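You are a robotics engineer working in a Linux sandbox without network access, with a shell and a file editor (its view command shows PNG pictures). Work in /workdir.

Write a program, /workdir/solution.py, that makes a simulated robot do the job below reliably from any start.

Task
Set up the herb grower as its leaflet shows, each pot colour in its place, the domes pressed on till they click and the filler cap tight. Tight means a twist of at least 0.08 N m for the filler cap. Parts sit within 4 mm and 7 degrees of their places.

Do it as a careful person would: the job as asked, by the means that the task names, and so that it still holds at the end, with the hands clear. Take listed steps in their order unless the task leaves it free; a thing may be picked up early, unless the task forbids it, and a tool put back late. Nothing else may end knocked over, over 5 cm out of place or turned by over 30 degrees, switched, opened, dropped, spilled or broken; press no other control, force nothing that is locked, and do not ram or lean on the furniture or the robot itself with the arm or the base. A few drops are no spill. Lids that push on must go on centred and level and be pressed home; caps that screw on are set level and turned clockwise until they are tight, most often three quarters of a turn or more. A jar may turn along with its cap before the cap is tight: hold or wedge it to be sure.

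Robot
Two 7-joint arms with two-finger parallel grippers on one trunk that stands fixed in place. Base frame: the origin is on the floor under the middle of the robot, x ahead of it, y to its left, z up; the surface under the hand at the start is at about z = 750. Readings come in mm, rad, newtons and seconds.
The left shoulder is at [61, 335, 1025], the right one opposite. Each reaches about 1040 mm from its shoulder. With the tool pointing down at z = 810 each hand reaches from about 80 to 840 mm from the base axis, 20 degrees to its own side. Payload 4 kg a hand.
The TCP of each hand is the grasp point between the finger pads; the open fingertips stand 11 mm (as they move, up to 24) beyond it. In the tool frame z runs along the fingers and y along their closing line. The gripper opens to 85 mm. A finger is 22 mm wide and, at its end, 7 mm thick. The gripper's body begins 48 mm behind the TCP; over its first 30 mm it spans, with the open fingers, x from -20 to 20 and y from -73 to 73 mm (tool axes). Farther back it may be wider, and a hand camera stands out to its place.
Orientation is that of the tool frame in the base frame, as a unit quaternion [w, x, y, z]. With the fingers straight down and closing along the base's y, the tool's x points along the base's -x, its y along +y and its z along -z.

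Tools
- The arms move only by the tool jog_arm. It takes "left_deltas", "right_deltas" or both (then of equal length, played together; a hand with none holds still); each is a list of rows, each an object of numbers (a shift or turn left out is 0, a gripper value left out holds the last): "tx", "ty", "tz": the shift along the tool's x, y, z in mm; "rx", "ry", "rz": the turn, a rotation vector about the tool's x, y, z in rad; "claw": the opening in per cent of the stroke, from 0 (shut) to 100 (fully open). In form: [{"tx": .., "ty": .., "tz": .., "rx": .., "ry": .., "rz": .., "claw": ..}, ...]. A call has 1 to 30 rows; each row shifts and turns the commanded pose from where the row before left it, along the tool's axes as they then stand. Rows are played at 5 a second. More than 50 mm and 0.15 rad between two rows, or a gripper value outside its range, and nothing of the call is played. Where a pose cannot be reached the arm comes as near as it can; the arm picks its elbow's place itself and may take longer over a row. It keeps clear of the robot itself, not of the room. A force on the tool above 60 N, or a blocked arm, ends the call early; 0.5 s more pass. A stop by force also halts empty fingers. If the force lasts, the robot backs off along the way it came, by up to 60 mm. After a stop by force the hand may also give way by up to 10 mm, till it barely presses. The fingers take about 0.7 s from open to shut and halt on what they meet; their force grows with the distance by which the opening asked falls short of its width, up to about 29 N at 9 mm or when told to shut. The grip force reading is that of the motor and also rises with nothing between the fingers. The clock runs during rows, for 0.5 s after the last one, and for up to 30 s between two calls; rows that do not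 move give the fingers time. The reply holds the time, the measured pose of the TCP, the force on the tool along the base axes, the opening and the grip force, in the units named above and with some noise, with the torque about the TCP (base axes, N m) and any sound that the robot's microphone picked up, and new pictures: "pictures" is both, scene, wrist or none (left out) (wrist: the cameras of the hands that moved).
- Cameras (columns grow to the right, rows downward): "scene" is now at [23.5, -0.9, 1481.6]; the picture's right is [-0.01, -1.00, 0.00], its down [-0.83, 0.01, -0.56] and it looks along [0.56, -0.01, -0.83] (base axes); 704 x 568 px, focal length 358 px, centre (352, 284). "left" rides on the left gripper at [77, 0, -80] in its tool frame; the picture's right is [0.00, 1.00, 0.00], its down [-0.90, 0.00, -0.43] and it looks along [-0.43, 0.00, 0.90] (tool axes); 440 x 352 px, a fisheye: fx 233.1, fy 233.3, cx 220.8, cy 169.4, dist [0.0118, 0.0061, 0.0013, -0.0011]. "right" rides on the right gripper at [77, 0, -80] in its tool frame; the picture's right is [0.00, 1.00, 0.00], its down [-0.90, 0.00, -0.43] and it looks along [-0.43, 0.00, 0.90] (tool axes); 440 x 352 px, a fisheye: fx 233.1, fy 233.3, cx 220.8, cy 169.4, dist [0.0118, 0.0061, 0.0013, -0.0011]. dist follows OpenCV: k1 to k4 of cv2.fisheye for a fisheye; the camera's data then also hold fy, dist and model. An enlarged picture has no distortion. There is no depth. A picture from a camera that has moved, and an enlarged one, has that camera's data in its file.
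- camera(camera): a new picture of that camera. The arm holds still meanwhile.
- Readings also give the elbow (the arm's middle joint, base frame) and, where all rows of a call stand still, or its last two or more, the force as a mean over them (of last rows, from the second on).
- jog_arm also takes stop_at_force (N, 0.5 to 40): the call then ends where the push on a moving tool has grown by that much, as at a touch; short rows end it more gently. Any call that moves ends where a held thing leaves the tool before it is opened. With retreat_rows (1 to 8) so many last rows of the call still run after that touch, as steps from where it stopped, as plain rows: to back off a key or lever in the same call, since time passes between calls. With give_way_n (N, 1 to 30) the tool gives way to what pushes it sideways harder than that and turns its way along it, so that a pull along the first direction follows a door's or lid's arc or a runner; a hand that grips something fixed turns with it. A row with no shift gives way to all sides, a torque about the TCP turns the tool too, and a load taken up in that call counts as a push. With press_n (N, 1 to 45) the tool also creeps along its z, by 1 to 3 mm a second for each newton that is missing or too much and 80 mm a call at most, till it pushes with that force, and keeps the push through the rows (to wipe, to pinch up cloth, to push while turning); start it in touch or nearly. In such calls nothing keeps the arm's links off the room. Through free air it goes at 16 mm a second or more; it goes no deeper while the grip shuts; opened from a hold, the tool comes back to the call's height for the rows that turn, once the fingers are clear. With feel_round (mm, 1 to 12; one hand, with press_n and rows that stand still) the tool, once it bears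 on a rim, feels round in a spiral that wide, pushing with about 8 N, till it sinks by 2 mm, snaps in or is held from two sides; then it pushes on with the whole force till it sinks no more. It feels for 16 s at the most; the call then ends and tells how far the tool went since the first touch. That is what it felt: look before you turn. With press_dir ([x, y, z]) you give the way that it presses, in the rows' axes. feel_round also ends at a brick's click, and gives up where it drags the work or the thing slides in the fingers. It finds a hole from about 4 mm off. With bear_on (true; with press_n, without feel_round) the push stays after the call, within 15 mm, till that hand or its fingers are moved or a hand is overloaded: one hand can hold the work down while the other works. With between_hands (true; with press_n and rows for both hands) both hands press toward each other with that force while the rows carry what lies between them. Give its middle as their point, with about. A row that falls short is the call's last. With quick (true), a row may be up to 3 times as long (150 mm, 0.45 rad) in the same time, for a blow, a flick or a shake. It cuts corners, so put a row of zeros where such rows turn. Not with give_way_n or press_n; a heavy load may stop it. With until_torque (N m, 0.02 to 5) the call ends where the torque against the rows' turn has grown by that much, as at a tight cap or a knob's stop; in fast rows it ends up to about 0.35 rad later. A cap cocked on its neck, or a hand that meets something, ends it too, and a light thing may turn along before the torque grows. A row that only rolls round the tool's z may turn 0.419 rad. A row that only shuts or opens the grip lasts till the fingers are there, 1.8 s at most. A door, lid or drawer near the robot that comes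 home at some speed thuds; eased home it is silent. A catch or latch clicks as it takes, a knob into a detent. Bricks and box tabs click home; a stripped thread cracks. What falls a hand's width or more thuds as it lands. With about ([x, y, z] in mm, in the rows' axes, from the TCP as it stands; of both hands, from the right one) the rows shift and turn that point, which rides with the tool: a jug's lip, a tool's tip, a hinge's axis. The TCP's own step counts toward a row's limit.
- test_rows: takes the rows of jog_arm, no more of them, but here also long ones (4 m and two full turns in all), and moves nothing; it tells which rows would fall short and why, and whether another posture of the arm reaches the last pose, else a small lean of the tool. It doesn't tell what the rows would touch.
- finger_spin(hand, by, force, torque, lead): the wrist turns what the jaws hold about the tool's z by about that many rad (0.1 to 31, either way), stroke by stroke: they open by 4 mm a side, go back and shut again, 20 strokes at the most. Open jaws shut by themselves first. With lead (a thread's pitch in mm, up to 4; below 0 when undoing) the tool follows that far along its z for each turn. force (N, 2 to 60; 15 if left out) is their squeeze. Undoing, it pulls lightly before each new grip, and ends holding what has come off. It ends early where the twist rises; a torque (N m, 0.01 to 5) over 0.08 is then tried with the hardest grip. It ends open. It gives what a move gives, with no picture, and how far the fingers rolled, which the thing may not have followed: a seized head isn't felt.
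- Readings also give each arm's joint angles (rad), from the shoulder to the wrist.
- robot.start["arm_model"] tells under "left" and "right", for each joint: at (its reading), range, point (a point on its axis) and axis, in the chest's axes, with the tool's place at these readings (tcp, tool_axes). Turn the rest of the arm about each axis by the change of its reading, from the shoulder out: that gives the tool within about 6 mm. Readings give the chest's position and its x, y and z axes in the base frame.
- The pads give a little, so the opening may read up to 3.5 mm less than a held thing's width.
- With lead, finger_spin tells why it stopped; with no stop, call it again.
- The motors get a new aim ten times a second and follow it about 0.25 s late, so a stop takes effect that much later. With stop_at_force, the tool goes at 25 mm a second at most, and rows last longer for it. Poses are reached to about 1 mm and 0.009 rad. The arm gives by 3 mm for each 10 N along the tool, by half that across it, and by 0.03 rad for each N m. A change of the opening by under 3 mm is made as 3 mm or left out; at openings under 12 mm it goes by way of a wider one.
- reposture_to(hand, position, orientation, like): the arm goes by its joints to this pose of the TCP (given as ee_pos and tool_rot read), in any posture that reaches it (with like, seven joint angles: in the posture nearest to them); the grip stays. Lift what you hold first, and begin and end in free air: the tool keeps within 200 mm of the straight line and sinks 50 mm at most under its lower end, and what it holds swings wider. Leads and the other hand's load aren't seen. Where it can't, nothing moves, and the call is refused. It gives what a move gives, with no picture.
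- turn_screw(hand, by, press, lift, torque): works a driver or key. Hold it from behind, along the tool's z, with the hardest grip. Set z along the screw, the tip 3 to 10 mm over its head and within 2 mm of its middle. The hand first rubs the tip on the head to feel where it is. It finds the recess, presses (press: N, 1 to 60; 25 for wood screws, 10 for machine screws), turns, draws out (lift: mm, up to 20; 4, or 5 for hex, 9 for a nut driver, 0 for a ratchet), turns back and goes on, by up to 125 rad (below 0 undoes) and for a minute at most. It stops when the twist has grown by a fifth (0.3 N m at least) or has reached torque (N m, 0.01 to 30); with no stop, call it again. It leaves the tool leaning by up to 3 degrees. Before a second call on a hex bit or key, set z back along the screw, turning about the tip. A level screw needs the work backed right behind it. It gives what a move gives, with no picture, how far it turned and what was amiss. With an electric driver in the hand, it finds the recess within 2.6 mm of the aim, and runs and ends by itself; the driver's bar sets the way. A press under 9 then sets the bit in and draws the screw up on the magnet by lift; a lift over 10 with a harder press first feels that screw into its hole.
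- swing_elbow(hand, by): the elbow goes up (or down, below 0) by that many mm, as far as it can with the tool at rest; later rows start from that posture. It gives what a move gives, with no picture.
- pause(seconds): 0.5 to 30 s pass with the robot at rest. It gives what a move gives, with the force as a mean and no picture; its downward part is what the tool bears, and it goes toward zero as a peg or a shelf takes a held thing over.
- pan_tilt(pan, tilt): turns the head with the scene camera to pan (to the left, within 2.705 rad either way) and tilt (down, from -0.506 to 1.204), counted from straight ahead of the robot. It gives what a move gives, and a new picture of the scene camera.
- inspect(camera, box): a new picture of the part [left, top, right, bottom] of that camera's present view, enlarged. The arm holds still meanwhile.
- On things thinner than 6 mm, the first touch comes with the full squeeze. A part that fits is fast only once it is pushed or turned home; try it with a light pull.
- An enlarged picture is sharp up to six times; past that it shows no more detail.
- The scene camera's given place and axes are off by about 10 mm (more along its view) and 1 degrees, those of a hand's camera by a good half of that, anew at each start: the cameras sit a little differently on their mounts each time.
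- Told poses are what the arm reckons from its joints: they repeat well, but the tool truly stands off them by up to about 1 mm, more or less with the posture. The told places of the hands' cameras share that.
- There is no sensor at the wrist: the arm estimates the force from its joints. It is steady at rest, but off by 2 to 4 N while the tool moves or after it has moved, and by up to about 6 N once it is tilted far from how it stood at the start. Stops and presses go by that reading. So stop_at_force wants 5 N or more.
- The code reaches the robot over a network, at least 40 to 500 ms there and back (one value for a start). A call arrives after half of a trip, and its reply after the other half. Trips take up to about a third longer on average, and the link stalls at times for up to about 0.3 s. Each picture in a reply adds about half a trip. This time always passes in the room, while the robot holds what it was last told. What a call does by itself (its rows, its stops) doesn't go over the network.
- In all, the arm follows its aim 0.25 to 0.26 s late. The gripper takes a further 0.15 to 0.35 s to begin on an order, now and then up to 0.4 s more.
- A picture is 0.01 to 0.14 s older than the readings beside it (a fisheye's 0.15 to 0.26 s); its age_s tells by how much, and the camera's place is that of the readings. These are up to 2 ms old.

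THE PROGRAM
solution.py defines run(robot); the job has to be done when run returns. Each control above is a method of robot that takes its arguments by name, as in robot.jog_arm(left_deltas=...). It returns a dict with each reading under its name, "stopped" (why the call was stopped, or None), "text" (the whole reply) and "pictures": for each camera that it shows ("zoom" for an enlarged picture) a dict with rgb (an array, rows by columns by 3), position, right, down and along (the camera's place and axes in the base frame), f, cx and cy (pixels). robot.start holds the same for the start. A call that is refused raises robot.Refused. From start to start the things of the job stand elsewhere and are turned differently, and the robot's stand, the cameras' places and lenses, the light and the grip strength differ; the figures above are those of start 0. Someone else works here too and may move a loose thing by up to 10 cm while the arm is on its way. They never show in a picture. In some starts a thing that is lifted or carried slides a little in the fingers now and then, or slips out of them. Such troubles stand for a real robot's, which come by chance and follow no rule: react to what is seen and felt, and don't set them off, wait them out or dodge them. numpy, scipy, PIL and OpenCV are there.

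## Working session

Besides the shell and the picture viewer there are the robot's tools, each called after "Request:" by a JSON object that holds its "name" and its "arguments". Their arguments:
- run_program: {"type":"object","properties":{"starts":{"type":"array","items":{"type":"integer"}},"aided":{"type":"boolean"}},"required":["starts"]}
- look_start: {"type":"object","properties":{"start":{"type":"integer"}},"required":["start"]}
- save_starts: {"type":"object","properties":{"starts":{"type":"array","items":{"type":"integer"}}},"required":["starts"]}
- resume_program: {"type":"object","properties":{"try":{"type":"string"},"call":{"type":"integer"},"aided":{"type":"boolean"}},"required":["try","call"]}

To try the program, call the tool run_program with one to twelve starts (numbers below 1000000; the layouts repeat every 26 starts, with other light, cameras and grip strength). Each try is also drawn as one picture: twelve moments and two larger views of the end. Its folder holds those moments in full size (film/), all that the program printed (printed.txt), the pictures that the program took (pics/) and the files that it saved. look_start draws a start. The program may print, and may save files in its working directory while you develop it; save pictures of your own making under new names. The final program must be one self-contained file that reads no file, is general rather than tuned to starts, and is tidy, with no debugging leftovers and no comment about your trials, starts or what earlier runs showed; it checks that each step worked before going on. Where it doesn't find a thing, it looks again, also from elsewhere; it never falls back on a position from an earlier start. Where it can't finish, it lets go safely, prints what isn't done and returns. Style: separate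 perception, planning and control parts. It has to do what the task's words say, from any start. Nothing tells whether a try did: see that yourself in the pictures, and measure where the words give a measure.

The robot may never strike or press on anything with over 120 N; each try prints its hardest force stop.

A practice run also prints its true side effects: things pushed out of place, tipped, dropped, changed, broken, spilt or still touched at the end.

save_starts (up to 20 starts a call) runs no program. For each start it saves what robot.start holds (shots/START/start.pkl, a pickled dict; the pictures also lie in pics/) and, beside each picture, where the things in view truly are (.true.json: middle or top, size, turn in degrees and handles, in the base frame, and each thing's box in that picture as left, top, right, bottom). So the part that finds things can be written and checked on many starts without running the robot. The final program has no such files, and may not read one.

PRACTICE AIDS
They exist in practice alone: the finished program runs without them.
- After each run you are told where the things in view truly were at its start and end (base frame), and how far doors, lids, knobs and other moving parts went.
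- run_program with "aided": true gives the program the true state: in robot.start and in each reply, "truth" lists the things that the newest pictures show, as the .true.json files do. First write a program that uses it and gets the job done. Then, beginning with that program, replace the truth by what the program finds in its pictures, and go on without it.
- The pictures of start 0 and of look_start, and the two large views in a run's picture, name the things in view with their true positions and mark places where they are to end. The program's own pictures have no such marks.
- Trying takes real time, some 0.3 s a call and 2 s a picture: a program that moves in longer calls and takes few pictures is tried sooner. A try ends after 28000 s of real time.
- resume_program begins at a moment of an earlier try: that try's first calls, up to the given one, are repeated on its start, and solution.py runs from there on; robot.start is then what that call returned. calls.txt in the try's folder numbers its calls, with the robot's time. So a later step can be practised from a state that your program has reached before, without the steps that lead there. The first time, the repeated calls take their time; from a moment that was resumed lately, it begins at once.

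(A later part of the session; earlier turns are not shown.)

```bash
cd /workdir; cat dev/p3*.py dev/p4*.py
```

```text
# ======================================================================================
# Planning
# ======================================================================================

SHOULDER = np.array([60.0, 330.0, 1025.0])      # the left one; the right arm is the left one's mirror image
UPPER_ARM, FOREARM, WRIST_TO_TCP = 420.8, 314.4, 309.5
JOINT_LIMITS = np.array([3.05, 2.2, 3.05, 2.53, 3.05, 2.04, 3.05])
DOWN = np.diag([1.0, -1.0, -1.0])
TILTS = np.arange(-60, 61, 5) * DEG
CRAMPED = 30.0                                  # the cost of reaching into room that no view has shown to be free


def pointing(yaw, tilt=0.0):
    """A tool orientation with the camera toward `yaw`, and the fingers swung from straight down toward it."""
    return turn(Z * yaw) @ turn(-Y * tilt) @ DOWN


def posture(side, pose):
    """The joint angles for a tool pose with the elbow up and a little out, and the wrist's place from the shoulder."""
    mirror = np.array([1, side, 1])
    R = pose.R * mirror * mirror[:, None]
    wrist = pose.p * mirror - WRIST_TO_TCP * R[:, 2] - SHOULDER
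    span, line = min(length(wrist), UPPER_ARM + FOREARM - 1), unit(wrist)
    along = (span ** 2 + UPPER_ARM ** 2 - FOREARM ** 2) / (2 * span)
    up = turn(-line * 20 * DEG) @ unit(Z - line * line[2])
    elbow = line * along + up * np.sqrt(max(0.0, UPPER_ARM ** 2 - along ** 2))
    q1, q2 = -bearing(elbow), angle_between(elbow, Z)
    upper = turn(-Z * q1) @ turn(Y * q2)
    forearm = upper.T @ (line * span - elbow)
    q3, q4 = bearing(forearm), angle_between(forearm, Z)
    rest = (upper @ turn(Z * q3) @ turn(Y * q4)).T @ R @ np.diag([-1, -1, 1])
    return np.array([q1, q2, q3, q4, bearing(rest[:, 2]), angle_between(rest[:, 2], Z),
                     np.arctan2(rest[2, 1], -rest[2, 0])]), wrist


def strain(side, pose):
    """How awkward a tool pose is for an arm; infinite out of its reach."""
    joints, wrist = posture(side, pose)
    span, spare = length(wrist), (JOINT_LIMITS - abs(joints))[[1, 3, 5, 6]]
    if span > 712 or spare.min() < 0.08 or wrist[0] < 90:
        return np.inf
    return float(1.5 * ramp(span, 660, 712) + ramp(spare, 0.5, 0.08).sum() + ramp(wrist[0], 220, 90)
                 + 0.6 * ramp(abs(joints[4]), 1.2, 2.4) + 0.6 * ramp(joints[5], 0.5, 0.1)
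                 + 0.1 * abs(joints[6]) + ramp(-wrist[1], 200, 700))


class Relief:
    """The heights of what the hand has to keep clear of."""

    def __init__(self, bench, but=None):
        self._things = paint(bench.things(but))
        self._all = np.maximum(self._things, bench.clutter)
        self._grown = {}

    def depth(self, points, margin, clutter=True):
        """How far some points have to rise to be above all that is within `margin` of them sideways."""
        if (margin, clutter) not in self._grown:
            self._grown[margin, clutter] = cv2.dilate(self._all if clutter else self._things, disc(margin / CELL))
        cells = np.clip(np.round((points[:, :2] - MAP_CORNER) / CELL).astype(int), 0, np.array(MAP_SHAPE) - 1)
        return float((self._grown[margin, clutter][cells[:, 0], cells[:, 1]] - points[:, 2]).max())

    def crowding(self, points):
        """The cost of the hand's being this near to things; infinite where it would touch a known one."""
        if self.depth(points, 2, clutter=False) > 0:
            return np.inf
        return float(sum(weight * ramp(self.depth(points, margin), 0, 6)
                         for margin, weight in ((2, CRAMPED), (6, 2), (14, 0.7))))


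# ---- Grasps ----------------------------------------------------------------------------

def grasps(thing, grips):
    """The tool poses at which a part can be taken where it lies, each with its grip."""
    axis = thing.pose.R[:, 2]
    for grip in grips:
        point = thing.pose(grip.point)
        if point[2] < thing.middle[2] - 13:
            continue
        if grip.axis is None and abs(axis[2]) > 0.99:
            yaws = np.arange(0, 360, 15) * DEG
        else:
            closing = np.cross(axis, Z) if grip.axis is None else thing.pose.R @ grip.axis
            yaws = bearing(closing) + np.array([-np.pi, np.pi]) / 2
        lowest = max(point[2] - grip.depth, thing.bottom + 1.5)
        for yaw in yaws:
            for tilt in TILTS:
                R = pointing(yaw, tilt)
                tip = point + 10 * R[:, 2]
                tip[2] = lowest + 11 * abs(np.sin(tilt))
                yield grip, Pose(tip - tip_reach(grip.width) * R[:, 2], R)


def sight_cost(tool, kind, tip):
    """The cost of a held part's tip being hard to see: behind the fingers, out of the picture, or seen end on."""
    eye = tool @ CAMERA
    _, down, ahead = eye.inverse()(tip)
    below = np.arctan2(down, ahead)
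    return float(6 * ramp(below, 18 * DEG, 28 * DEG) + 4 * ramp(-below, 26 * DEG, 40 * DEG)
                 + (kind.height / 110) ** 4 * ramp(angle_between(eye.p - tip, Z), 20 * DEG, 8 * DEG))


def lean(tool):
    return angle_between(tool.R[:, 2], -Z)


def spin(side, tool):
    """How far the hand is turned about its fingers from having its camera on the side away from the shoulder."""
    camera = turn_onto(tool.R[:, 2], -Z) @ tool.R[:, 0]
    return wrap(bearing(camera) - bearing(tool.p - SHOULDER * (1, side, 1)))


class Plan:
    """How one hand takes a part and brings it to a seat."""

    def __init__(self, side, grip, pick, gap, origin, seat, symmetry, drop, cost):
        self.side, self.grip, self.pick, self.seat = side, grip, pick, seat
        self.origin = origin                    # the pose in which the part lies
        self.gap = gap                          # the opening on the way down to the part
        self.symmetry = symmetry                # which of the part's equivalent poses it ends in
        self.drop = drop                        # how far above its seat it is let go
        self.cost = cost


RELEASE = 11.0                                  # how much wider than a part the fingers open to leave it


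def plan_picks(thing, grips, relief, sides=(1, -1), failed=()):
    """The ways to take a part, as (cost, side, grip, tool pose, opening), the best first."""
    picks = []
    for grip, tool in grasps(thing, grips):
        strains = {side: strain(side, tool) for side in sides}
        if min(strains.values()) == np.inf:
            continue
        gaps = [min(STROKE, grip.width + spare) for spare in (26, 12)]
        crowding, gap = min((relief.crowding(tool(hand_skin(gap, grip.width))) + extra, gap)
                            for gap, extra in zip(gaps, (0, 0.4)))
        for side in sides:
            if crowding + strains[side] < np.inf:
                cost = (strains[side] + strain(side, tool.shifted(Z * 90))) / 2 + crowding
                off_middle = abs(tool.R[:, 0] @ (thing.pose(grip.point) - thing.middle))
                cost += 3 * sum(side == plan.side and length(tool.p - plan.pick.p) < 25
                                and length(turn_vector(tool.R @ plan.pick.R.T)) < 35 * DEG for plan in failed)
                picks.append((cost + 1.2 * lean(tool) + off_middle / 60, side, grip, tool, gap))
    return sorted((pick for pick in picks if pick[0] < np.inf), key=lambda pick: pick[0])


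def placing_cost(side, grip, tool, seat, relief):
    """The cost of bringing a part to its seat with the tool ending thus, and the height to let it go at."""
    hover = tool.shifted(Z * (seat.entry + 25))
    cost = (strain(side, tool) + strain(side, hover)) / 2
    if cost == np.inf or seat.push and (not grip.firm or seat.kind is CAP and lean(tool) > 3 * DEG):
        return np.inf, 0.0
    points = tool(hand_skin(grip.width + RELEASE, grip.width))
    drop = max(0.0, relief.depth(points, 2, clutter=False) + (1.5 if seat.drop else 0.01))
    if drop > seat.drop + 0.5:
        return np.inf, 0.0
    if seat.carrier:
        cost += sight_cost(tool, seat.kind, seat.pose.p)
    return cost + relief.crowding(points + Z * drop) + 0.03 * drop, drop


def plan_move(thing, seat, picks, relief):
    """The best of some picks from which a part can be brought to a seat; None if there is none."""
    best, placings = None, {}
    for pick_cost, side, grip, pick, gap in picks:
        if best and pick_cost >= best.cost:
            break
        hold = thing.pose.inverse() @ pick
        for symmetry in thing.kind.symmetries:
            tool = seat.pose @ symmetry @ hold
            if lean(tool) > 66 * DEG:
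                continue
            key = (side, grip, tuple(np.round(tool.p)), tuple(np.round(tool.R, 1).flat))
            if key not in placings:
                placings[key] = placing_cost(side, grip, tool, seat, relief)
            cost, drop = placings[key]
            cost += pick_cost + 0.6 * lean(tool) + 0.1 * abs(spin(side, tool) - spin(side, pick))
            if cost < (best.cost if best else np.inf):
                best = Plan(side, grip, pick, gap, thing.pose, seat, symmetry, drop, cost)
    return best


def free_spots(thing, attitude, relief, middle_y):
    """Roomy poses on the near part of the table to put a part down in, the handiest first."""
    kind, spots = thing.kind, []
    for yaw in [0.0] if kind.is_round and attitude[2, 2] > 0.9 else np.arange(0, 360, 30) * DEG:
        for x in np.arange(380, 701, 40):
            for y in np.arange(-400, 401, 40) + middle_y:
                pose = resting(kind, attitude, yaw, (x, y), TABLE)
                points = pose(kind.skin) * (1, 1, 0) + Z * (TABLE + 1)
                if points[:, 0].min() > 340 and abs(points[:, 1] - middle_y).max() < 440 and relief.depth(points, 14) < 0:
                    spots.append((length(thing.middle[:2] - (x, y)) + 250 * (relief.depth(points, 40) > 0), pose))
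    return [pose for _, pose in sorted(spots, key=lambda spot: spot[0])]


def plan_detour(thing, attitude, seat, picks, relief, middle_y):
    """The best way to put a part down in an attitude, for a second grasp to take it on: its total cost, and its plan."""
    best, tried = (np.inf, None), []
    for pose in free_spots(thing, attitude, relief, middle_y):
        if any(length(pose.p - other.p) < 110 and np.allclose(pose.R, other.R) for other in tried):
            continue
        tried.append(pose)
        first = plan_move(thing, Seat(thing.kind, None, pose, drop=0 if attitude is thing.kind.rests[0] else 15),
                          picks, relief)
        if first:
            moved = Thing(thing.kind, pose)
            second = plan_move(moved, seat, plan_picks(moved, moved.kind.grips, relief), relief)
            best = min(best, (first.cost / 2 + (second.cost if second else 15) + 1, first), key=lambda way: way[0])
        if best[0] < 3 + len(tried) * (0.7 if thing.kind.is_round else 0.1) or len(tried) > (70 if best[1] else 24):
            break
    return best


def plan_part(thing, seat, bench, put_down_before, failed, sides=(1, -1)):
    """A plan that brings a part to its seat, or else to a spot where it lies better; None if there is none."""
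    kind, relief, best = thing.kind, Relief(bench, but=thing), (np.inf, None)
    for grips in (kind.grips, kind.spare_grips):
        picks = plan_picks(thing, grips, Relief(bench), sides, failed)
        direct = plan_move(thing, seat, picks, relief)
        if direct and direct.cost < (CRAMPED if put_down_before else 4.5):
            return direct
        if direct and direct.cost < best[0]:
            best = direct.cost, direct
        for attitude in kind.rests[:2]:
            if picks and picks[0][0] / 2 + 2 < best[0]:
                best = min(best, plan_detour(thing, attitude, seat, picks, relief, bench.tank.middle[1]),
                           key=lambda way: way[0])
            if best[0] < 9:
                return best[1]
    return best[1]


# ---- Routes ----------------------------------------------------------------------------

CRUISE = TABLE + 95                             # an empty hand keeps above any part, known or not


def turned_between(side, start, goal, share):
    """The orientation part way between two tool poses, such that the wrist never turns the wrong way round."""
    swings = [turn_onto(-Z, pose.R[:, 2]) for pose in (start, goal)]
    yaws = [spin(side, pose) + bearing(pose.p - SHOULDER * (1, side, 1)) for pose in (start, goal)]
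    swing = turn((1 - share) * turn_vector(swings[0]) + share * turn_vector(swings[1]))
    return swing @ pointing((1 - share) * yaws[0] + share * yaws[1])


def track(side, start, goal, vias):
    """Tool poses from start to goal by way of some places; the tool turns on the longest leg."""
    corners = [start.p[:2], *vias, goal.p[:2]]
    legs = [length(b - a) for a, b in zip(corners, corners[1:])]
    turning = abs(spin(side, goal) - spin(side, start)) + angle_between(start.R[:, 2], goal.R[:, 2])
    poses, longest = [start], int(np.argmax(legs))
    for index, (a, b) in enumerate(zip(corners, corners[1:])):
        steps = int(np.ceil(max(legs[index] / 20, turning / 0.15 if index == longest else 0, 0.1)))
        for share in np.arange(1, steps + 1) / steps:
            R = turned_between(side, start, goal, share if index == longest else float(index > longest))
            poses.append(Pose((*(a + share * (b - a)), 0), R))
    return poses


def arch(heights):
    """The lowest course over some heights that rises and falls only once, and not too steeply."""
    steps = abs(np.arange(len(heights)) - np.arange(len(heights))[:, None])
    heights = (heights - 30 * np.maximum(steps - 1, 0)).max(1)
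    return np.minimum(np.maximum.accumulate(heights), np.maximum.accumulate(heights[::-1])[::-1])


def plan_route(side, start, goal, points, relief, low=False):
    """Tool poses that lead up, across and down, with the points of the hand and its load clear of everything.

    A low route follows what is on the table, so that a load has not far to fall.
    """
    routes = []
    for limit in (np.inf, 680, 560):
        vias = [np.array([limit, end.p[1]]) for end in (start, goal) if end.p[0] > limit + 20]
        if limit < np.inf and not vias:
            continue
        poses = track(side, start, goal, vias)
        needed = 20 + np.array([pose.p[2] + relief.depth(pose(points), 14, clutter=min(
            length((pose.p - end.p)[:2]) for end in (start, goal)) > 30) for pose in poses])
        if low:
            heights = arch(np.r_[start.p[2], needed, goal.p[2]])[1:-1]
        else:
            cruise = CRUISE - min((points @ pose.R[2]).min() for pose in poses) if len(poses) > 4 else 0
            heights = np.linspace(*(max(end.p[2], cruise, *needed) for end in (start, goal)), len(poses))
        poses = [Pose((*pose.p[:2], z), pose.R) for pose, z in zip(poses, heights)]
        cost = heights.mean() + 3 * len(poses) + 100 * sum(strain(side, pose) == np.inf for pose in poses)
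        routes.append((cost, poses + [goal]))
    return min(routes, key=lambda route: route[0])[1]


def hover_pose(goal, load, seat, points, relief):
    """A tool pose over a seat, drawn back from the camera's side until the seat shows past the held part."""
    mouth = seat.pose.p + lathe([(20, seat.entry)], sides=12)
    back = -unit(goal.R[:, 0] * (1, 1, 0))
    for shift in (0, 15, 30, 45) if seat.mouth else (0,):
        rise = max(relief.depth(goal(points) + back * share * shift, 4) for share in (0, 0.5, 1))
        by = Z * max(seat.entry + 25, rise + 14) + back * shift
        if Thing(load.kind, load.pose.shifted(by)).hides((goal.shifted(by) @ CAMERA).p, mouth).mean() < 0.45:
            break
    return goal.shifted(by)


def viewpoint(R, point, distance):
    """The tool pose of this orientation whose camera has a point straight ahead at this distance."""
    return Pose(point - R @ CAMERA((0, 0, distance)), R)


def plan_view(side, point, wanted, distance, bench, taken=()):
    """A safe tool pose in reach from which a point is in plain sight, in an orientation near the wanted one.

    It sees the point from another side than the views already taken.
    """
    relief, options = Relief(bench), []
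    ring = point + lathe([(12, -8), (12, 12)], sides=6)
    covers = [thing for thing in bench.things() if 30 < length(thing.middle - point) < 200 and thing.top > point[2]]
    for R in [wanted] + [pointing(yaw * DEG, tilt * DEG) for yaw in range(0, 360, 30) for tilt in (0, 12, 25, 40, 55)]:
        pose = viewpoint(R, point, distance)
        rise = max(0.0, relief.depth(pose(hand_skin(STROKE, STROKE)), 14) + 20)
        pose = pose.shifted(Z * rise)
        cost = strain(side, pose) + length(turn_vector(R @ wanted.T)) + rise / 40
        if cost < np.inf:
            eye = (pose @ CAMERA).p
            hidden = np.any([thing.hides(eye, ring) for thing in covers] + [np.zeros(len(ring))], axis=0).mean()
            cost += sum(4 * ramp(angle_between(eye - point, view.eye().p - point), 40 * DEG, 10 * DEG) for view in taken)
            options.append((cost + 6 * hidden + 3 * ramp(angle_between(eye - point, Z), 35 * DEG, 70 * DEG), pose))
    return min(options, key=lambda option: option[0], default=(0, None))[1]


# ======================================================================================
# Control
# ======================================================================================

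class Trouble(Exception):
    """Something did not go as planned."""


class OutOfReach(Trouble):
    """An arm cannot get to a pose."""


class Slipped(Trouble):
    """A part has left the fingers."""


class Hand:
    """One arm with its gripper and camera. Each move starts from the pose that was last read."""

    def __init__(self, robot, name):
        self.robot, self.name = robot, name
        self.side = 1 if name == 'left' else -1
        self.lens = robot.start['pictures'][name]
        self.camera = Camera(name, self.lens['rgb'])
        self.kind = None                        # the kind of the part that it holds,
        self.hold = Pose()                      # that part's pose in the tool frame,
        self.grip = None                        # where it has hold of it,
        self.axes = np.eye(3)                   # and which ways were level and up as it took it
        self.sounds = ''                        # what has been heard since this was last emptied
        self.parked = False
        self._read(robot.start)

    def _read(self, reply):
        w, x, y, z = reply[self.name + '_tool_rot']
        self.pose = Pose(reply[self.name + '_ee_pos'], Rotation.from_quat([x, y, z, w]).as_matrix())
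        self.gap = reply[self.name + '_finger_gap']
        self.force = np.array(reply[self.name + '_ft_force'])
        self.joints = np.array(reply[self.name + '_joint angles'])
        self.reply = reply
        return reply

    def _call(self, control, **arguments):
        try:
            reply = getattr(self.robot, control)(**arguments)
        except self.robot.Refused as refusal:
            raise Trouble(f'{control} was refused: {refusal}') from refusal
        self.sounds += str(reply.get('heard', ''))
        return reply

    @property
    def load(self):
        return Thing(self.kind, self.pose @ self.hold)

    def points(self, gap):
        """Points on the hand, opened this far, and on what it holds, in the tool frame."""
        if self.kind:
            return np.vstack([hand_skin(self.grip.width, self.grip.width), self.hold(self.kind.skin)])
        gap = min(STROKE, 10 * np.ceil(gap / 10))
        return hand_skin(gap, gap)

    def _rows(self, poses, stride=None, swing=0.13):
        """The rows that lead through some poses, in steps of at most `stride` mm and `swing` rad if so asked."""
        if stride:
            poses = self._paced(poses, stride, swing)
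        steps = [a.inverse() @ b for a, b in zip([self.pose] + poses, poses)]
        return [dict(zip(('tx', 'ty', 'tz', 'rx', 'ry', 'rz'), map(float, np.r_[step.p, turn_vector(step.R)])))
                for step in steps]

    def _paced(self, poses, stride, swing):
        poses = [self.pose] + poses
        twists = [np.r_[b.p - a.p, turn_vector(b.R @ a.R.T)] for a, b in zip(poses, poses[1:])]
        times = np.cumsum([0] + [max(length(t[:3]) / stride, length(t[3:]) / swing, 1e-6) for t in twists])
        paced = []
        for time in np.linspace(0, times[-1], int(np.ceil(times[-1])) + 1)[1:]:
            leg = min(np.searchsorted(times, time), len(twists)) - 1
            share = (time - times[leg]) / (times[leg + 1] - times[leg])
            paced.append(poses[leg].moved(twists[leg] * share, poses[leg].p))
        return paced

    def _jog(self, rows, **options):
        """Plays rows; tells whether they were stopped early, and raises Slipped if the load is lost."""
        self.parked = False
        for first in range(0, len(rows), 30):
            reply = self._read(self._call('jog_arm', **{self.name + '_deltas': rows[first:first + 30]}, **options))
            if self.kind and (self.gap < 0.65 * self.grip.width or 'left the tool' in (reply['stopped'] or '')):
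                name, self.kind = self.kind.name, None
                raise Slipped(f'the {name} left the fingers')
            if reply['stopped']:
                return True
        return False

    def reaches(self, poses):
        picked = [poses[i] for i in np.unique(np.linspace(0, len(poses) - 1, 30).round().astype(int))]
        return 'fall short' not in self._call('test_rows', **{self.name + '_deltas': self._rows(picked)})['text']

    def follow(self, poses, gap=None):
        """Goes through some poses in free air and comes to rest, with the fingers at `gap` if it is given."""
        rows = self._rows(poses, 22 if self.kind else 45) + [{'tz': 0.0}] * 2
        if gap is not None:
            rows[0]['claw'] = 100 * gap / STROKE
        if self._jog(rows):
            raise Trouble(f'the {self.name} arm was stopped: {self.reply["stopped"]}')

    def rise(self, by):
        self.follow([self.pose.shifted(Z * by)])

    def feel_to(self, target, stride=4.0, expected=-np.inf):
        """Goes down to a pose unless it meets something on the way; tells whether it did.

        The force reading drifts, so a touch above the height at which one is expected has to be felt twice.
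        """
        touch = np.inf
        for _ in range(5):
            over = Pose((*target.p[:2], max(target.p[2], self.pose.p[2] - 1)), target.R)
            if not self._jog(self._rows([over, target], stride), stop_at_force=7):
                return False
            if self.pose.p[2] < expected or self.pose.p[2] > touch - 1.5:
                break
            touch, stride = self.pose.p[2], min(stride, 2.5)
        return True

    def press(self, force, **options):
        """Presses straight down with a force."""
        self._jog([{'tz': 0.0}] * 5, press_n=force, press_dir=list(self.pose.R.T @ -Z), **options)

    def relax(self):
        """Takes the push off what the hand bears on."""
        if self.force[2] > 8:
            self._jog(self._rows([self.pose.shifted(Z * (self.force[2] - 4) / 3.3)]) + [{'tz': 0.0}] * 2)

    def set_gap(self, gap):
        self._jog([{'claw': 100 * min(gap, STROKE) / STROKE}])

    def grasp(self, thing, grip):
        """Shuts the fingers on a part; tells whether they have got something as wide as it."""
        self.set_gap(0)
        if not 0.82 * grip.width < self.gap < grip.width + 3:
            return False
        self.kind, self.grip, self.hold = thing.kind, grip, self.pose.inverse() @ thing.pose
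        self.hold.p[1] -= self.hold(grip.point)[1]
        up = unit(self.pose.R[2] * (1, 0, 1))
        self.axes = np.c_[np.cross(Y, up), Y, up]
        return True

    def release(self):
        self.kind = None
        self.set_gap(self.grip.width + RELEASE)

    def screw(self, by, torque):
        """Turns what it holds clockwise; gives how far it went, and whether the twist rose to this torque."""
        self.kind = None
        reply = self._read(self._call('finger_spin', hand=self.name, by=by, force=25, torque=torque, lead=CAP_PITCH))
        return reply['fingers rolled'], 'twist' in (reply['stopped'] or '')

    def unscrew(self):
        """Turns what it holds anticlockwise until that has come off, and has hold of it again."""
        kind, self.kind = self.kind, None
        self._read(self._call('finger_spin', hand=self.name, by=-18, force=25, lead=-CAP_PITCH))
        self.set_gap(0)
        self.kind = kind

    def reposture(self, pose):
        """Goes to a pose high in free air by the joints, ending with the elbow up and the wrist unwound."""
        x, y, z, w = Rotation.from_matrix(pose.R).as_quat()
        self._read(self._call('reposture_to', hand=self.name, position=pose.p.tolist(), orientation=[w, x, y, z],
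                              like=posture(self.side, pose)[0].tolist()))

    def _pixel(self, points):
        """Where some points are in the fisheye picture."""
        local = (self.pose @ CAMERA).inverse()(points)
        angle = np.arctan2(np.linalg.norm(local[:, :2], axis=1), local[:, 2])
        return unit(local[:, :2]) * angle[:, None] * self.lens['f'] + (self.lens['cx'], self.lens['cy'])

    def look(self, points=None, half=120):
        """A view of some points, or else of the middle of the fisheye picture, `half` pixels to each side."""
        middle = np.array([self.lens['cx'], self.lens['cy']])
        if points is not None:
            pixels = np.clip(self._pixel(points), middle - (185, 168), middle + (185, 168))
            middle, half = (pixels.min(0) + pixels.max(0)) / 2, np.ptp(pixels, axis=0) / 2
        corners = np.r_[np.maximum(middle - half, 0), np.minimum(middle + half, self.lens['rgb'].shape[1::-1])]
        picture = self._call('inspect', camera=self.name, box=corners.tolist())['pictures']['zoom']
        return View(picture, self.camera, [self.pose(solid) for solid in finger_solids(self.gap)])
```

```bash
cd /workdir; cat dev/hooks.py; cat dev/load.py; cat ovm.py; cat res.sh
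```

```text
# ---------------- development hooks ----------------
import time as _time, os as _os, pickle as _pickle, traceback as _tb
np.set_printoptions(suppress=True, precision=2, linewidth=220)
_S = dict(t=0.0, n=0, truth=None, job=None)
def log(*a):
    with open('log.txt', 'a') as f: print('%6.1f' % _S['t'], *a, file=f)
_print = print
def print(*a, **k):
    if 'file' in k: return _print(*a, **k)
    log('>>', *a)
    if not str(a[0]).endswith('is in place.'): _print('%.0f' % _S['t'], *a)
def _ps(p): return '%s r%s' % (p.p.round(1), np.degrees(turn_vector(p.R)).round(1))
def _tool(p):
    c = turn_onto(p.R[:, 2], -Z) @ p.R[:, 0]
    return '%s yaw %.0f tilt %.0f' % (p.p.round(1), np.degrees(bearing(c)), np.degrees(np.arcsin(p.R[2, 0])))
class _Robot:
    def __init__(s, r):
        s._r = r; s.start = r.start; s.Refused = r.Refused
        if globals().get('_STATE'):
            s.start = dict(r.pause(seconds=0.5)); s.start['pictures'] = {n: r.camera(camera=n)['pictures'][n] for n in ('left', 'right')}
    def __getattr__(s, name):
        f = getattr(s._r, name)
        def call(**kw):
            r = f(**kw); _S['n'] += 1
            _S['t'] = r.get('time_s', _S['t'])
            if _S['t'] > 1550 and not _S.get('over'): _S['over'] = 1; raise KeyError('dev time cap')
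            if r.get('truth'): _S['truth'] = r['truth']
            h = kw.get('hand') or ('left' if 'left_deltas' in kw else 'right')
            if name == 'test_rows':
                if 'fall short' in r['text']: log('  #%d test_rows' % _S['n'], r['text'][:300])
            elif name != 'inspect':
                opt = {k: (np.round(v, 2).tolist() if not isinstance(v, str) else v) for k, v in kw.items() if 'deltas' not in k and k not in ('hand', 'press_dir', 'like', 'orientation')}
                rows = kw.get(h + '_deltas', [])
                w, x, y, z = r[h + '_tool_rot']; P = Pose(r[h + '_ee_pos'], Rotation.from_quat([x, y, z, w]).as_matrix())
                known = ('stopped', 'text', 'pictures', 'time_s', 'truth', 'chest position', 'chest axes', 'head pan, tilt')
                extra = {k: v for k, v in r.items() if k not in known and not k.startswith(('left_', 'right_', 'left joints', 'right joints', 'stopped'))}
                log('  #%d' % _S['n'], name[:4], h[0], len(rows), opt or '', _tool(P), 'F', r[h + '_ft_force'], 'g', r[h + '_finger_gap'], 'q', np.round(r[h + '_joint angles'], 1), extra or '', r['stopped'] or '')
                if 'feel_round' in kw or name == 'finger_spin':
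                    with open('texts.txt', 'a') as g: _print('#%d' % _S['n'], r['text'], file=g)
            return r
        return call
def draw(view, things, covers=(), k=1):
    im = cv2.resize(np.clip(view.rgb[..., ::-1], 0, 255).astype(np.uint8), None, fx=k, fy=k)
    for t, col in things:
        if share_shown(view, t) == 0: continue
        P, N = outline(view, t.kind, t.pose); P = t.pose(P); P = P[view.shows(P, [c for c in covers if c is not t])]
        for u, v in (view.project(P) + .5) * k - .5: cv2.circle(im, (int(round(u)), int(round(v))), 0, col, -1)
        u, v = view.project(t.middle) * k
        if abs(u) < 5000 and abs(v) < 5000 and t.score != 1: cv2.putText(im, '%s%.2f' % (t.kind.name[:3], t.score), (int(u) + 10, int(v)), 0, .4, (255, 0, 0), 1)
    return im
_look = Hand.look
def _hlook(s, *a, **k):
    v = _look(s, *a, **k); v.n = _S['n']; v.truth = _S['truth']; v.drawn = []
    _os.makedirs('views', exist_ok=True)
    with open('views/%04d.pkl' % v.n, 'wb') as f:
        J = _S['job']; B = J.bench
        ser = lambda T: [(t.kind.name, t.pose.p, t.pose.R, t.score) for t in T]
        _pickle.dump(dict(jpg=cv2.imencode('.png', v.raw)[1], told=(v.told.p, v.told.R), f=v.f, centre=v.centre, name=s.name, wood=s.camera.wood, mount=s.camera.mount, fingers=v.fingers,
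                          tool=(s.pose.p, s.pose.R), truth=v.truth, built=ser(B.built) if B else [], loose=ser(B.loose) if B else [], load=ser([s.load]) if s.kind else []), f)
    return v
Hand.look = _hlook
_vinit = View.__init__
def _vi(s, picture, *a): _vinit(s, picture, *a); s.raw = picture['rgb']
View.__init__ = _vi
def _true(view, thing, pose):
    T = [t for t in (getattr(view, 'truth', None) or []) if thing.kind.name.split()[-1] in t['name'] and 'centre' in t]
    if not T: return ''
    m = pose(thing.kind.middle); t = min(T, key=lambda t: length(m - t['centre']))
    return 'true-err %s tilt %s yaw %s' % ((m - t['centre']).round(1), t['tilt'], t['yaw']) if length(m - t['centre']) < 30 else ''
_fit = fit; _quiet = [0]
def fit(views, thing, *a, **k):
    pose, q = _fit(views, thing, *a, **k)
    if not _quiet[0]:
        v = views[-1]
        log('    fit', v.n, thing.kind.name, 'q %.2f' % q, 'moved', (pose(thing.kind.middle) - thing.middle).round(1), np.degrees(turn_vector(pose.R @ thing.pose.R.T)).round(1), _true(v, thing, pose))
        v.drawn += [(Thing(thing.kind, pose), (255, 0, 255) if not v.drawn else (0, 255, 255))]
        _os.makedirs('ov', exist_ok=True); cv2.imwrite('ov/%04d.jpg' % v.n, draw(v, v.drawn, [c for c in k.get('covers', ()) if c.kind is not v.drawn[0][0].kind or len(v.drawn) == 1]))
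    return pose, q
def _hush(f):
    def g(*a, **k):
        _quiet[0] += 1
        try: return f(*a, **k)
        finally: _quiet[0] -= 1
    return g
_cal = _hush(calibrate)
def calibrate(views, tank):
    r = _cal(views, tank); log('calibrated on', len(r), 'tank', _ps(tank.pose), {v.camera.name: (v.camera.mount * [1, 1, 1, 1e3, 1e3, 1e3]).round(1) for v in r}); return r
_notice = _hush(Bench.notice)
def _n(s, views, *a, **k):
    t0 = _time.process_time(); r = _notice(s, views, *a, **k)
    _os.makedirs('ov', exist_ok=True)
    for v in views: cv2.imwrite('ov/%04d.jpg' % v.n, draw(v, [(t, (255, 0, 255)) for t in s.loose], s.built))
    T = [t for t in s.loose if len(views) > 1 or share_shown(views[0], t, s.built) > .7]
    log('    notice', [v.n for v in views], '%.1fs' % (_time.process_time() - t0), ('\n       ' if len(views) > 1 else '; ').join('%s %s %s%.2f' % (t.kind.name, t.middle.round(1), '' if t.upright else 'tilt %.0f ' % np.degrees(angle_between(t.pose.R[:, 2], Z)), t.score) for t in T))
    return r
Bench.notice = _n
_carve = Bench.carve
def _c(s, views):
    _carve(s, views); a = np.clip((s.clutter - TABLE) * .77, 0, 255).astype(np.uint8); b = np.clip((paint(s.things()) - TABLE > 0) * 80 + (paint(s.things()) - TABLE) * 2, 0, 255).astype(np.uint8)
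    cv2.imwrite('map.png', np.dstack([np.where(a > 0, 120, 0).astype(np.uint8), b, a])[::-1, ::-1])
Bench.carve = _c
_plan = plan_part
def plan_part(thing, seat, *a, **k):
    t0 = _time.process_time(); p = _plan(thing, seat, *a, **k)
    log('  plan', thing.kind.name, thing.middle.round(1), '%.1fs' % (_time.process_time() - t0), 'NONE' if p is None else 'cost %.1f side %d pick %s gap %.0f drop %.1f -> %s %s' % (p.cost, p.side, _tool(p.pick), p.gap, p.drop, 'seat' if p.seat is seat else 'STOP', _tool(p.seat.pose @ p.symmetry @ thing.pose.inverse() @ p.pick)))
    return p
_jinit = Job.__init__
_KN = {k.name: k for k in KINDS + [TANK]}
def _ji(s, robot):
    _S['job'] = s; _jinit(s, robot)
    if globals().get('_STATE'):
        import base64, zlib
        d = _pickle.loads(zlib.decompress(base64.b64decode(_STATE)))
        T = lambda L: [Thing(_KN[n], Pose(p, R), q) for n, p, R, q in L]
        built = T(d['built']); s.bench = Bench(built[0]); s.bench.built = built; s.bench.loose = T(d['loose']); s.bench.clutter = d['clutter']
        for seat, t in zip(s.seats, built): seat.part = t
        for h in s.hands.values(): h.camera.mount, h.camera.wood, h.parked = d['cams'][h.name]
        _S['n'] = d['n'] + 3
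_mount = Job.mount
def _m(s, seat):
    ser = lambda T: [(t.kind.name, t.pose.p, t.pose.R, t.score) for t in T]
    _os.makedirs('states', exist_ok=True); import zlib
    with open('states/%04d.z' % _S['n'], 'wb') as f:
        f.write(zlib.compress(_pickle.dumps(dict(n=_S['n'], built=ser(s.bench.built), loose=ser(s.bench.loose), clutter=s.bench.clutter, cams={h.name: (h.camera.mount, h.camera.wood, h.parked) for h in s.hands.values()}))))
    log('== state', _S['n'], 'before', seat.kind.name, s.seats.index(seat))
    return _mount(s, seat)
Job.mount = _m
Job.__init__ = _ji
_run = run
def run(robot):
    try: (globals().get('experiment') or _run)(_Robot(robot))
    except Exception:
        log(_tb.format_exc()); _print(_tb.format_exc()[-90:])
_study = _hush(Bench.study)
def _st(s, views, thing):
    t0 = _time.process_time(); r = _study(s, views, thing)
    _os.makedirs('ov', exist_ok=True)
    for v in views: cv2.imwrite('ov/%04d.jpg' % v.n, draw(v, [(r or thing, (255, 0, 255))], s.built))
    log('    study', [v.n for v in views], '%.1fs' % (_time.process_time() - t0), thing.kind.name, thing.middle.round(1), '->', r and '%s tilt %.0f bottom %.1f %.2f %s' % (r.middle.round(1), np.degrees(angle_between(r.pose.R[:, 2], Z)), r.bottom, r.score, _true(views[-1], r, r.pose)))
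    return r
Bench.study = _st
import glob,json,cv2,numpy as np,time,pickle,sys
sys.path.insert(0,'/workdir')
from mont import mont
for f in sorted(glob.glob('/workdir/dev/p[0-9]_*.py')): exec(compile(open(f).read(),f,'exec'))
np.set_printoptions(suppress=True,precision=2,linewidth=220)
_h=open('/workdir/dev/hooks.py').read(); exec(_h[_h.index('def draw('):_h.index('_look = Hand')])
KN={k.name:k for k in KINDS+[TANK]}
class Cam: pass
_cams={}
def lv(run,n,mount=None):
    run=glob.glob(f'/workdir/runs/{run}*')[0] if '/' not in run else run
    d=pickle.load(open(f'{run}/views/{n:04d}.pkl','rb'))
    if (run,d['name']) not in _cams:
        c=Cam(); c.name=d['name']; c.wood=d['wood']; c.mount=np.zeros(6)
        for f in sorted(glob.glob(f'{run}/views/*.pkl'))[::-1]:
            e=pickle.load(open(f,'rb'))
            if e['name']==c.name: c.mount=e['mount']; c.wood=e['wood']; break
        _cams[run,d['name']]=c
    p,R=d['told']; raw=cv2.imdecode(d['jpg'],1)
    v=View(dict(rgb=raw,position=p,right=R[:,0],down=R[:,1],along=R[:,2],f=d['f'],cx=d['centre'][0]+.5,cy=d['centre'][1]+.5),_cams[run,d['name']],d['fingers'])
    T=lambda L:[Thing(KN[n],Pose(p,R),s) for n,p,R,s in L]
    v.n=n; v.raw=raw; v.tool=Pose(*d['tool']); v.truth=d['truth']; v.built=T(d['built']); v.loose=T(d['loose']); v.load=(T(d['load']) or [None])[0]
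    return v
def nums(run):
    run=glob.glob(f'/workdir/runs/{run}*')[0] if '/' not in run else run
    return [int(f[-8:-4]) for f in sorted(glob.glob(f'{run}/views/*.pkl'))]
def survey(run):
    N=nums(run); V=[lv(run,n) for n in N[:15]]
    return [v for v in V if v.eye().p[2]>1200][:8],V[14].built[0]
def mapim(b):
    a=np.clip((b.clutter-TABLE)*.77,0,255).astype(np.uint8); g=paint(b.things())-TABLE; g=np.clip((g>0)*80+g*2,0,255).astype(np.uint8)
    return np.dstack([np.where(a>0,120,0).astype(np.uint8),g,a])[::-1,::-1]
M=(255,0,255)
import sys,glob,cv2,numpy as np
# ovm.py run n n n ... : montage of overlays
run=glob.glob('/workdir/runs/'+sys.argv[1]+'*')[0]
ims=[]
for n in sys.argv[2:]:
    im=cv2.imread(f'{run}/ov/{int(n):04d}.jpg')
    c=np.zeros((480,480,3),np.uint8); k=480/max(im.shape[:2]); im=cv2.resize(im,None,fx=k,fy=k,interpolation=cv2.INTER_CUBIC)[:480,:480]; c[:im.shape[0],:im.shape[1]]=im
    cv2.putText(c,n,(4,16),0,.6,(0,0,255),2); ims.append(c)
w=3 if len(ims)!=4 else 2
while len(ims)%w: ims.append(np.zeros_like(ims[0]))
cv2.imwrite('/workdir/tmp/a.png',np.vstack([np.hstack(ims[i:i+w]) for i in range(0,len(ims),w)]))
#!/bin/sh
# res.sh run n [extra.py]: build solution.py that resumes from the saved state n of that run
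cd /workdir; ./mk.sh $3; python3 -c "
import base64,glob
print('_STATE=%r'%base64.b64encode(open(glob.glob('runs/$1*/states/%04d.z'%$2)[0],'rb').read()))" >> solution.py
```

```bash
cd /workdir; grep -E "fit|==|>>" runs/018_start32/log.txt | grep -v notice | cut -c1-170 | awk '{ if ($1+0>0) print }' | sed -n 1,400p | grep -E "pot deck|tank|==|>>|pot q" | tail -70
```

```text
 278.4     fit 162 green pot q 0.90 moved [0. 0. 0.] [0. 0. 0.] true-err [-0.7 -0.5 -0.5] tilt 0 yaw -29.0
 281.2     fit 165 green pot q 0.98 moved [-0. -0.  0.] [0. 0. 0.] true-err [-0.8 -0.5 -0.5] tilt 0 yaw -29.0
 294.3     fit 171 green pot q 0.89 moved [ 0.   0.3 -0. ] [0. 0. 0.] true-err [-0.1  0.4 -0.2] tilt 0 yaw -104.0
 294.3     fit 171 green pot q 1.00 moved [ 0.1 -0.   0.5] [0.5 0.1 0. ] true-err [ 0.   0.  -0.1] tilt 0 yaw -104.0
 294.3     fit 171 pot deck q 0.92 moved [ 0.1  0.4 -0. ] [ 0. -0. -0.] true-err [-0.1 -0.4  0. ] tilt 0 yaw -90.0
 304.8     fit 179 pot deck q 1.00 moved [ 0.2 -0.4  0. ] [-0.  0.  0.] true-err [ 0.1 -0.8  0. ] tilt 0 yaw -90.0
 304.8     fit 179 green pot q 0.88 moved [0.3 0.7 0.3] [0.  0.1 0. ] true-err [ 0.4 -0.   0.3] tilt 0 yaw -104.0
 304.8 >> The green pot is in place.
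 304.8 == state 179 before plug 7
 330.8     fit 193 green pot q 1.00 moved [ 0.2 -0.   0. ] [-0.  0.  0.] true-err [-0.3  0.3  0. ] tilt 0 yaw 10.0
 341.2     fit 201 pot deck q 0.98 moved [0.7 0.2 0. ] [0. 0. 0.] true-err [-0.1 -0.6  0. ] tilt 0 yaw -90.0
 341.2 >> The plug is in place.
 341.2 == state 201 before plug 8
 358.1     fit 212 purple pot q 0.97 moved [0.1 0.1 0. ] [-0.  0.  0.] true-err [-0.5 -0.4  0. ] tilt 0 yaw -49.0
 369.2     fit 220 pot deck q 0.93 moved [ 1.5  0.5 -0. ] [ 0. -0.  0.] true-err [-0.5 -0.9  0. ] tilt 0 yaw -90.0
 369.2 >> The plug is in place.
 369.2 == state 220 before plug 9
 386.3     fit 231 yellow pot q 0.74 moved [ 0.  -0.1  0. ] [-0.  0.  0.] true-err [ 0.2 -0.4  0. ] tilt 0 yaw 140.0
 397.2     fit 239 pot deck q 0.93 moved [0.9 1.1 0. ] [-0.  0. -0.] true-err [-0.6 -0.4  0. ] tilt 0 yaw -90.0
 397.2 >> The plug is in place.
 397.2 == state 239 before plug 10
 415.8     fit 250 yellow pot q 0.97 moved [-0.1  0.   0. ] [-0. -0.  0.] true-err [-0.8 -0.4  0. ] tilt 0 yaw 18.0
 426.7     fit 258 pot deck q 0.99 moved [0.6 1.1 0. ] [-0.   0.   0.1] true-err [-0.2 -0.3  0. ] tilt 0 yaw -90.0
 426.7 >> The plug is in place.
 426.7 == state 258 before plug 11
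 445.4     fit 269 green pot q 0.91 moved [-0.3  0.1  0. ] [-0. -0.  0.] true-err [-0.4 -0.3  0. ] tilt 0 yaw -104.0
 456.3     fit 277 pot deck q 0.90 moved [ 0.2 -0.2  0. ] [ 0. -0.  0.] true-err [-0.2 -0.4  0. ] tilt 0 yaw -90.0
 456.3 >> The plug is in place.
 456.3 == state 277 before dome 12
 477.2     fit 290 green pot q 1.00 moved [-0.1 -0.1  0. ] [ 0. -0.  0.] true-err [-0.5  0.6  0. ] tilt 0 yaw 10.0
 496.2     fit 301 pot deck q 1.00 moved [0.2 1.4 0. ] [ 0.   0.  -0.1] true-err [-0.6 -0.2  0. ] tilt 0 yaw -90.0
 496.2 >> The dome is in place.
 496.2 == state 301 before dome 13
 516.8     fit 314 purple pot q 0.94 moved [0.2 0.3 0. ] [-0.  0.  0.] true-err [-0.4  0.1  0. ] tilt 0 yaw -49.0
 532.5     fit 325 pot deck q 0.96 moved [ 1.4  0.4 -0. ] [ 0. -0.  0.] true-err [-0.5 -0.6  0. ] tilt 0 yaw -90.0
 532.5 >> The dome is in place.
 532.5 == state 325 before dome 14
 551.0     fit 336 yellow pot q 0.75 moved [ 0.2 -0.   0. ] [-0. -0. -0.] true-err [-0.1  0.5  0. ] tilt 0 yaw 140.0
 570.7     fit 347 pot deck q 0.95 moved [-0.3 -0.7  0. ] [ 0.   0.  -0.1] true-err [-1.1  0.7  0. ] tilt 0 yaw -90.0
 570.7 >> The dome is in place.
 570.7 == state 347 before dome 15
 604.4     fit 364 yellow pot q 1.00 moved [-0.  -0.2  0. ] [ 0.  0. -0.] true-err [-0.2  0.4  0. ] tilt 0 yaw 18.0
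 619.4     fit 375 pot deck q 0.75 moved [0.2 1.7 0. ] [-0.  0. -0.] true-err [ 0.2  1.4 -0. ] tilt 0 yaw -90.0
 619.4 >> The dome is in place.
 619.4 == state 375 before dome 16
 637.4     fit 386 green pot q 0.72 moved [ 0.1  0.1 -0. ] [0. 0. 0.] true-err [0.  0.8 0. ] tilt 0 yaw -104.0
 655.0     fit 397 pot deck q 0.82 moved [ 1.2 -3.8  0. ] [-0. -0.  0.] true-err [ 2.1 -7.2 -0.5] tilt 0 yaw -90.0
 659.3     fit 400 pot deck q 0.53 moved [ 3.1  0.4 -0. ] [ 0. -0. -0.] true-err [ 5.3 -6.8 -0.9] tilt 0 yaw -90.0
 659.3 >> The dome is in place.
 659.3 == state 400 before filler cap 17
 680.9     fit 411 pot deck q 0.62 moved [ 0.2 -0.4  0. ] [0. 0. 0.] true-err [ 6.3 -8.1 -0.9] tilt 0 yaw -90.0
 703.0     fit 419 pot deck q 0.00 moved [0. 0. 0.] [-0. -0. -0.] true-err [  2.3 -10.6  -2.1] tilt 0 yaw -90.0
 703.0 >> Putting the filler cap back: the place for the filler cap is not where it was.
 719.3     fit 427 pot deck q 0.52 moved [ 2.  -0.8 -0. ] [ 0.  -0.   0.2] 
 725.2     fit 430 pot deck q 0.51 moved [-2.5 -0.5  0. ] [ 0.  -0.   0.3] 
 732.7     fit 433 pot deck q 0.51 moved [1.9 1.5 0. ] [0.  0.  0.2] 
 732.7 >> Starting this step anew: the grower cannot be made out.
 806.6     fit 478 pot deck q 0.14 moved [ 0.  -0.2  0. ] [-0.  0.  0.] true-err [ 5.8 -8.8 -2.1] tilt 0 yaw -90.0
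 806.6 >> Putting the filler cap back: the place for the filler cap is not where it was.
 822.0     fit 486 pot deck q 0.52 moved [ 1.9 -0.6 -0. ] [ 0.  -0.  -1.7] 
 827.8     fit 489 pot deck q 0.52 moved [-2.5 -0.1  0. ] [ 0.  -0.   0.3] 
 835.0     fit 492 pot deck q 0.50 moved [1.5 1.6 0. ] [ 0.   0.  -1.7] 
 835.0 >> Starting this step anew: the grower cannot be made out.
 927.0     fit 540 pot deck q 0.00 moved [0. 0. 0.] [-0. -0. -0.] true-err [ 7.3 -8.6 -2.1] tilt 0 yaw -90.0
 927.0 >> Putting the filler cap back: the place for the filler cap is not where it was.
 943.4     fit 548 pot deck q 0.50 moved [ 2.5 -0.9  0. ] [ 0.  -0.   0.2] 
 949.1     fit 551 pot deck q 0.55 moved [-2. -0.  0.] [0.  0.  0.2] 
 956.5     fit 554 pot deck q 0.50 moved [-1.5  1.4  0. ] [0.  0.  0.2] 
 956.5 >> Giving up: the grower cannot be made out.
 962.1 >> Not in place: filler cap, level float, lamp pole, lamp.
```

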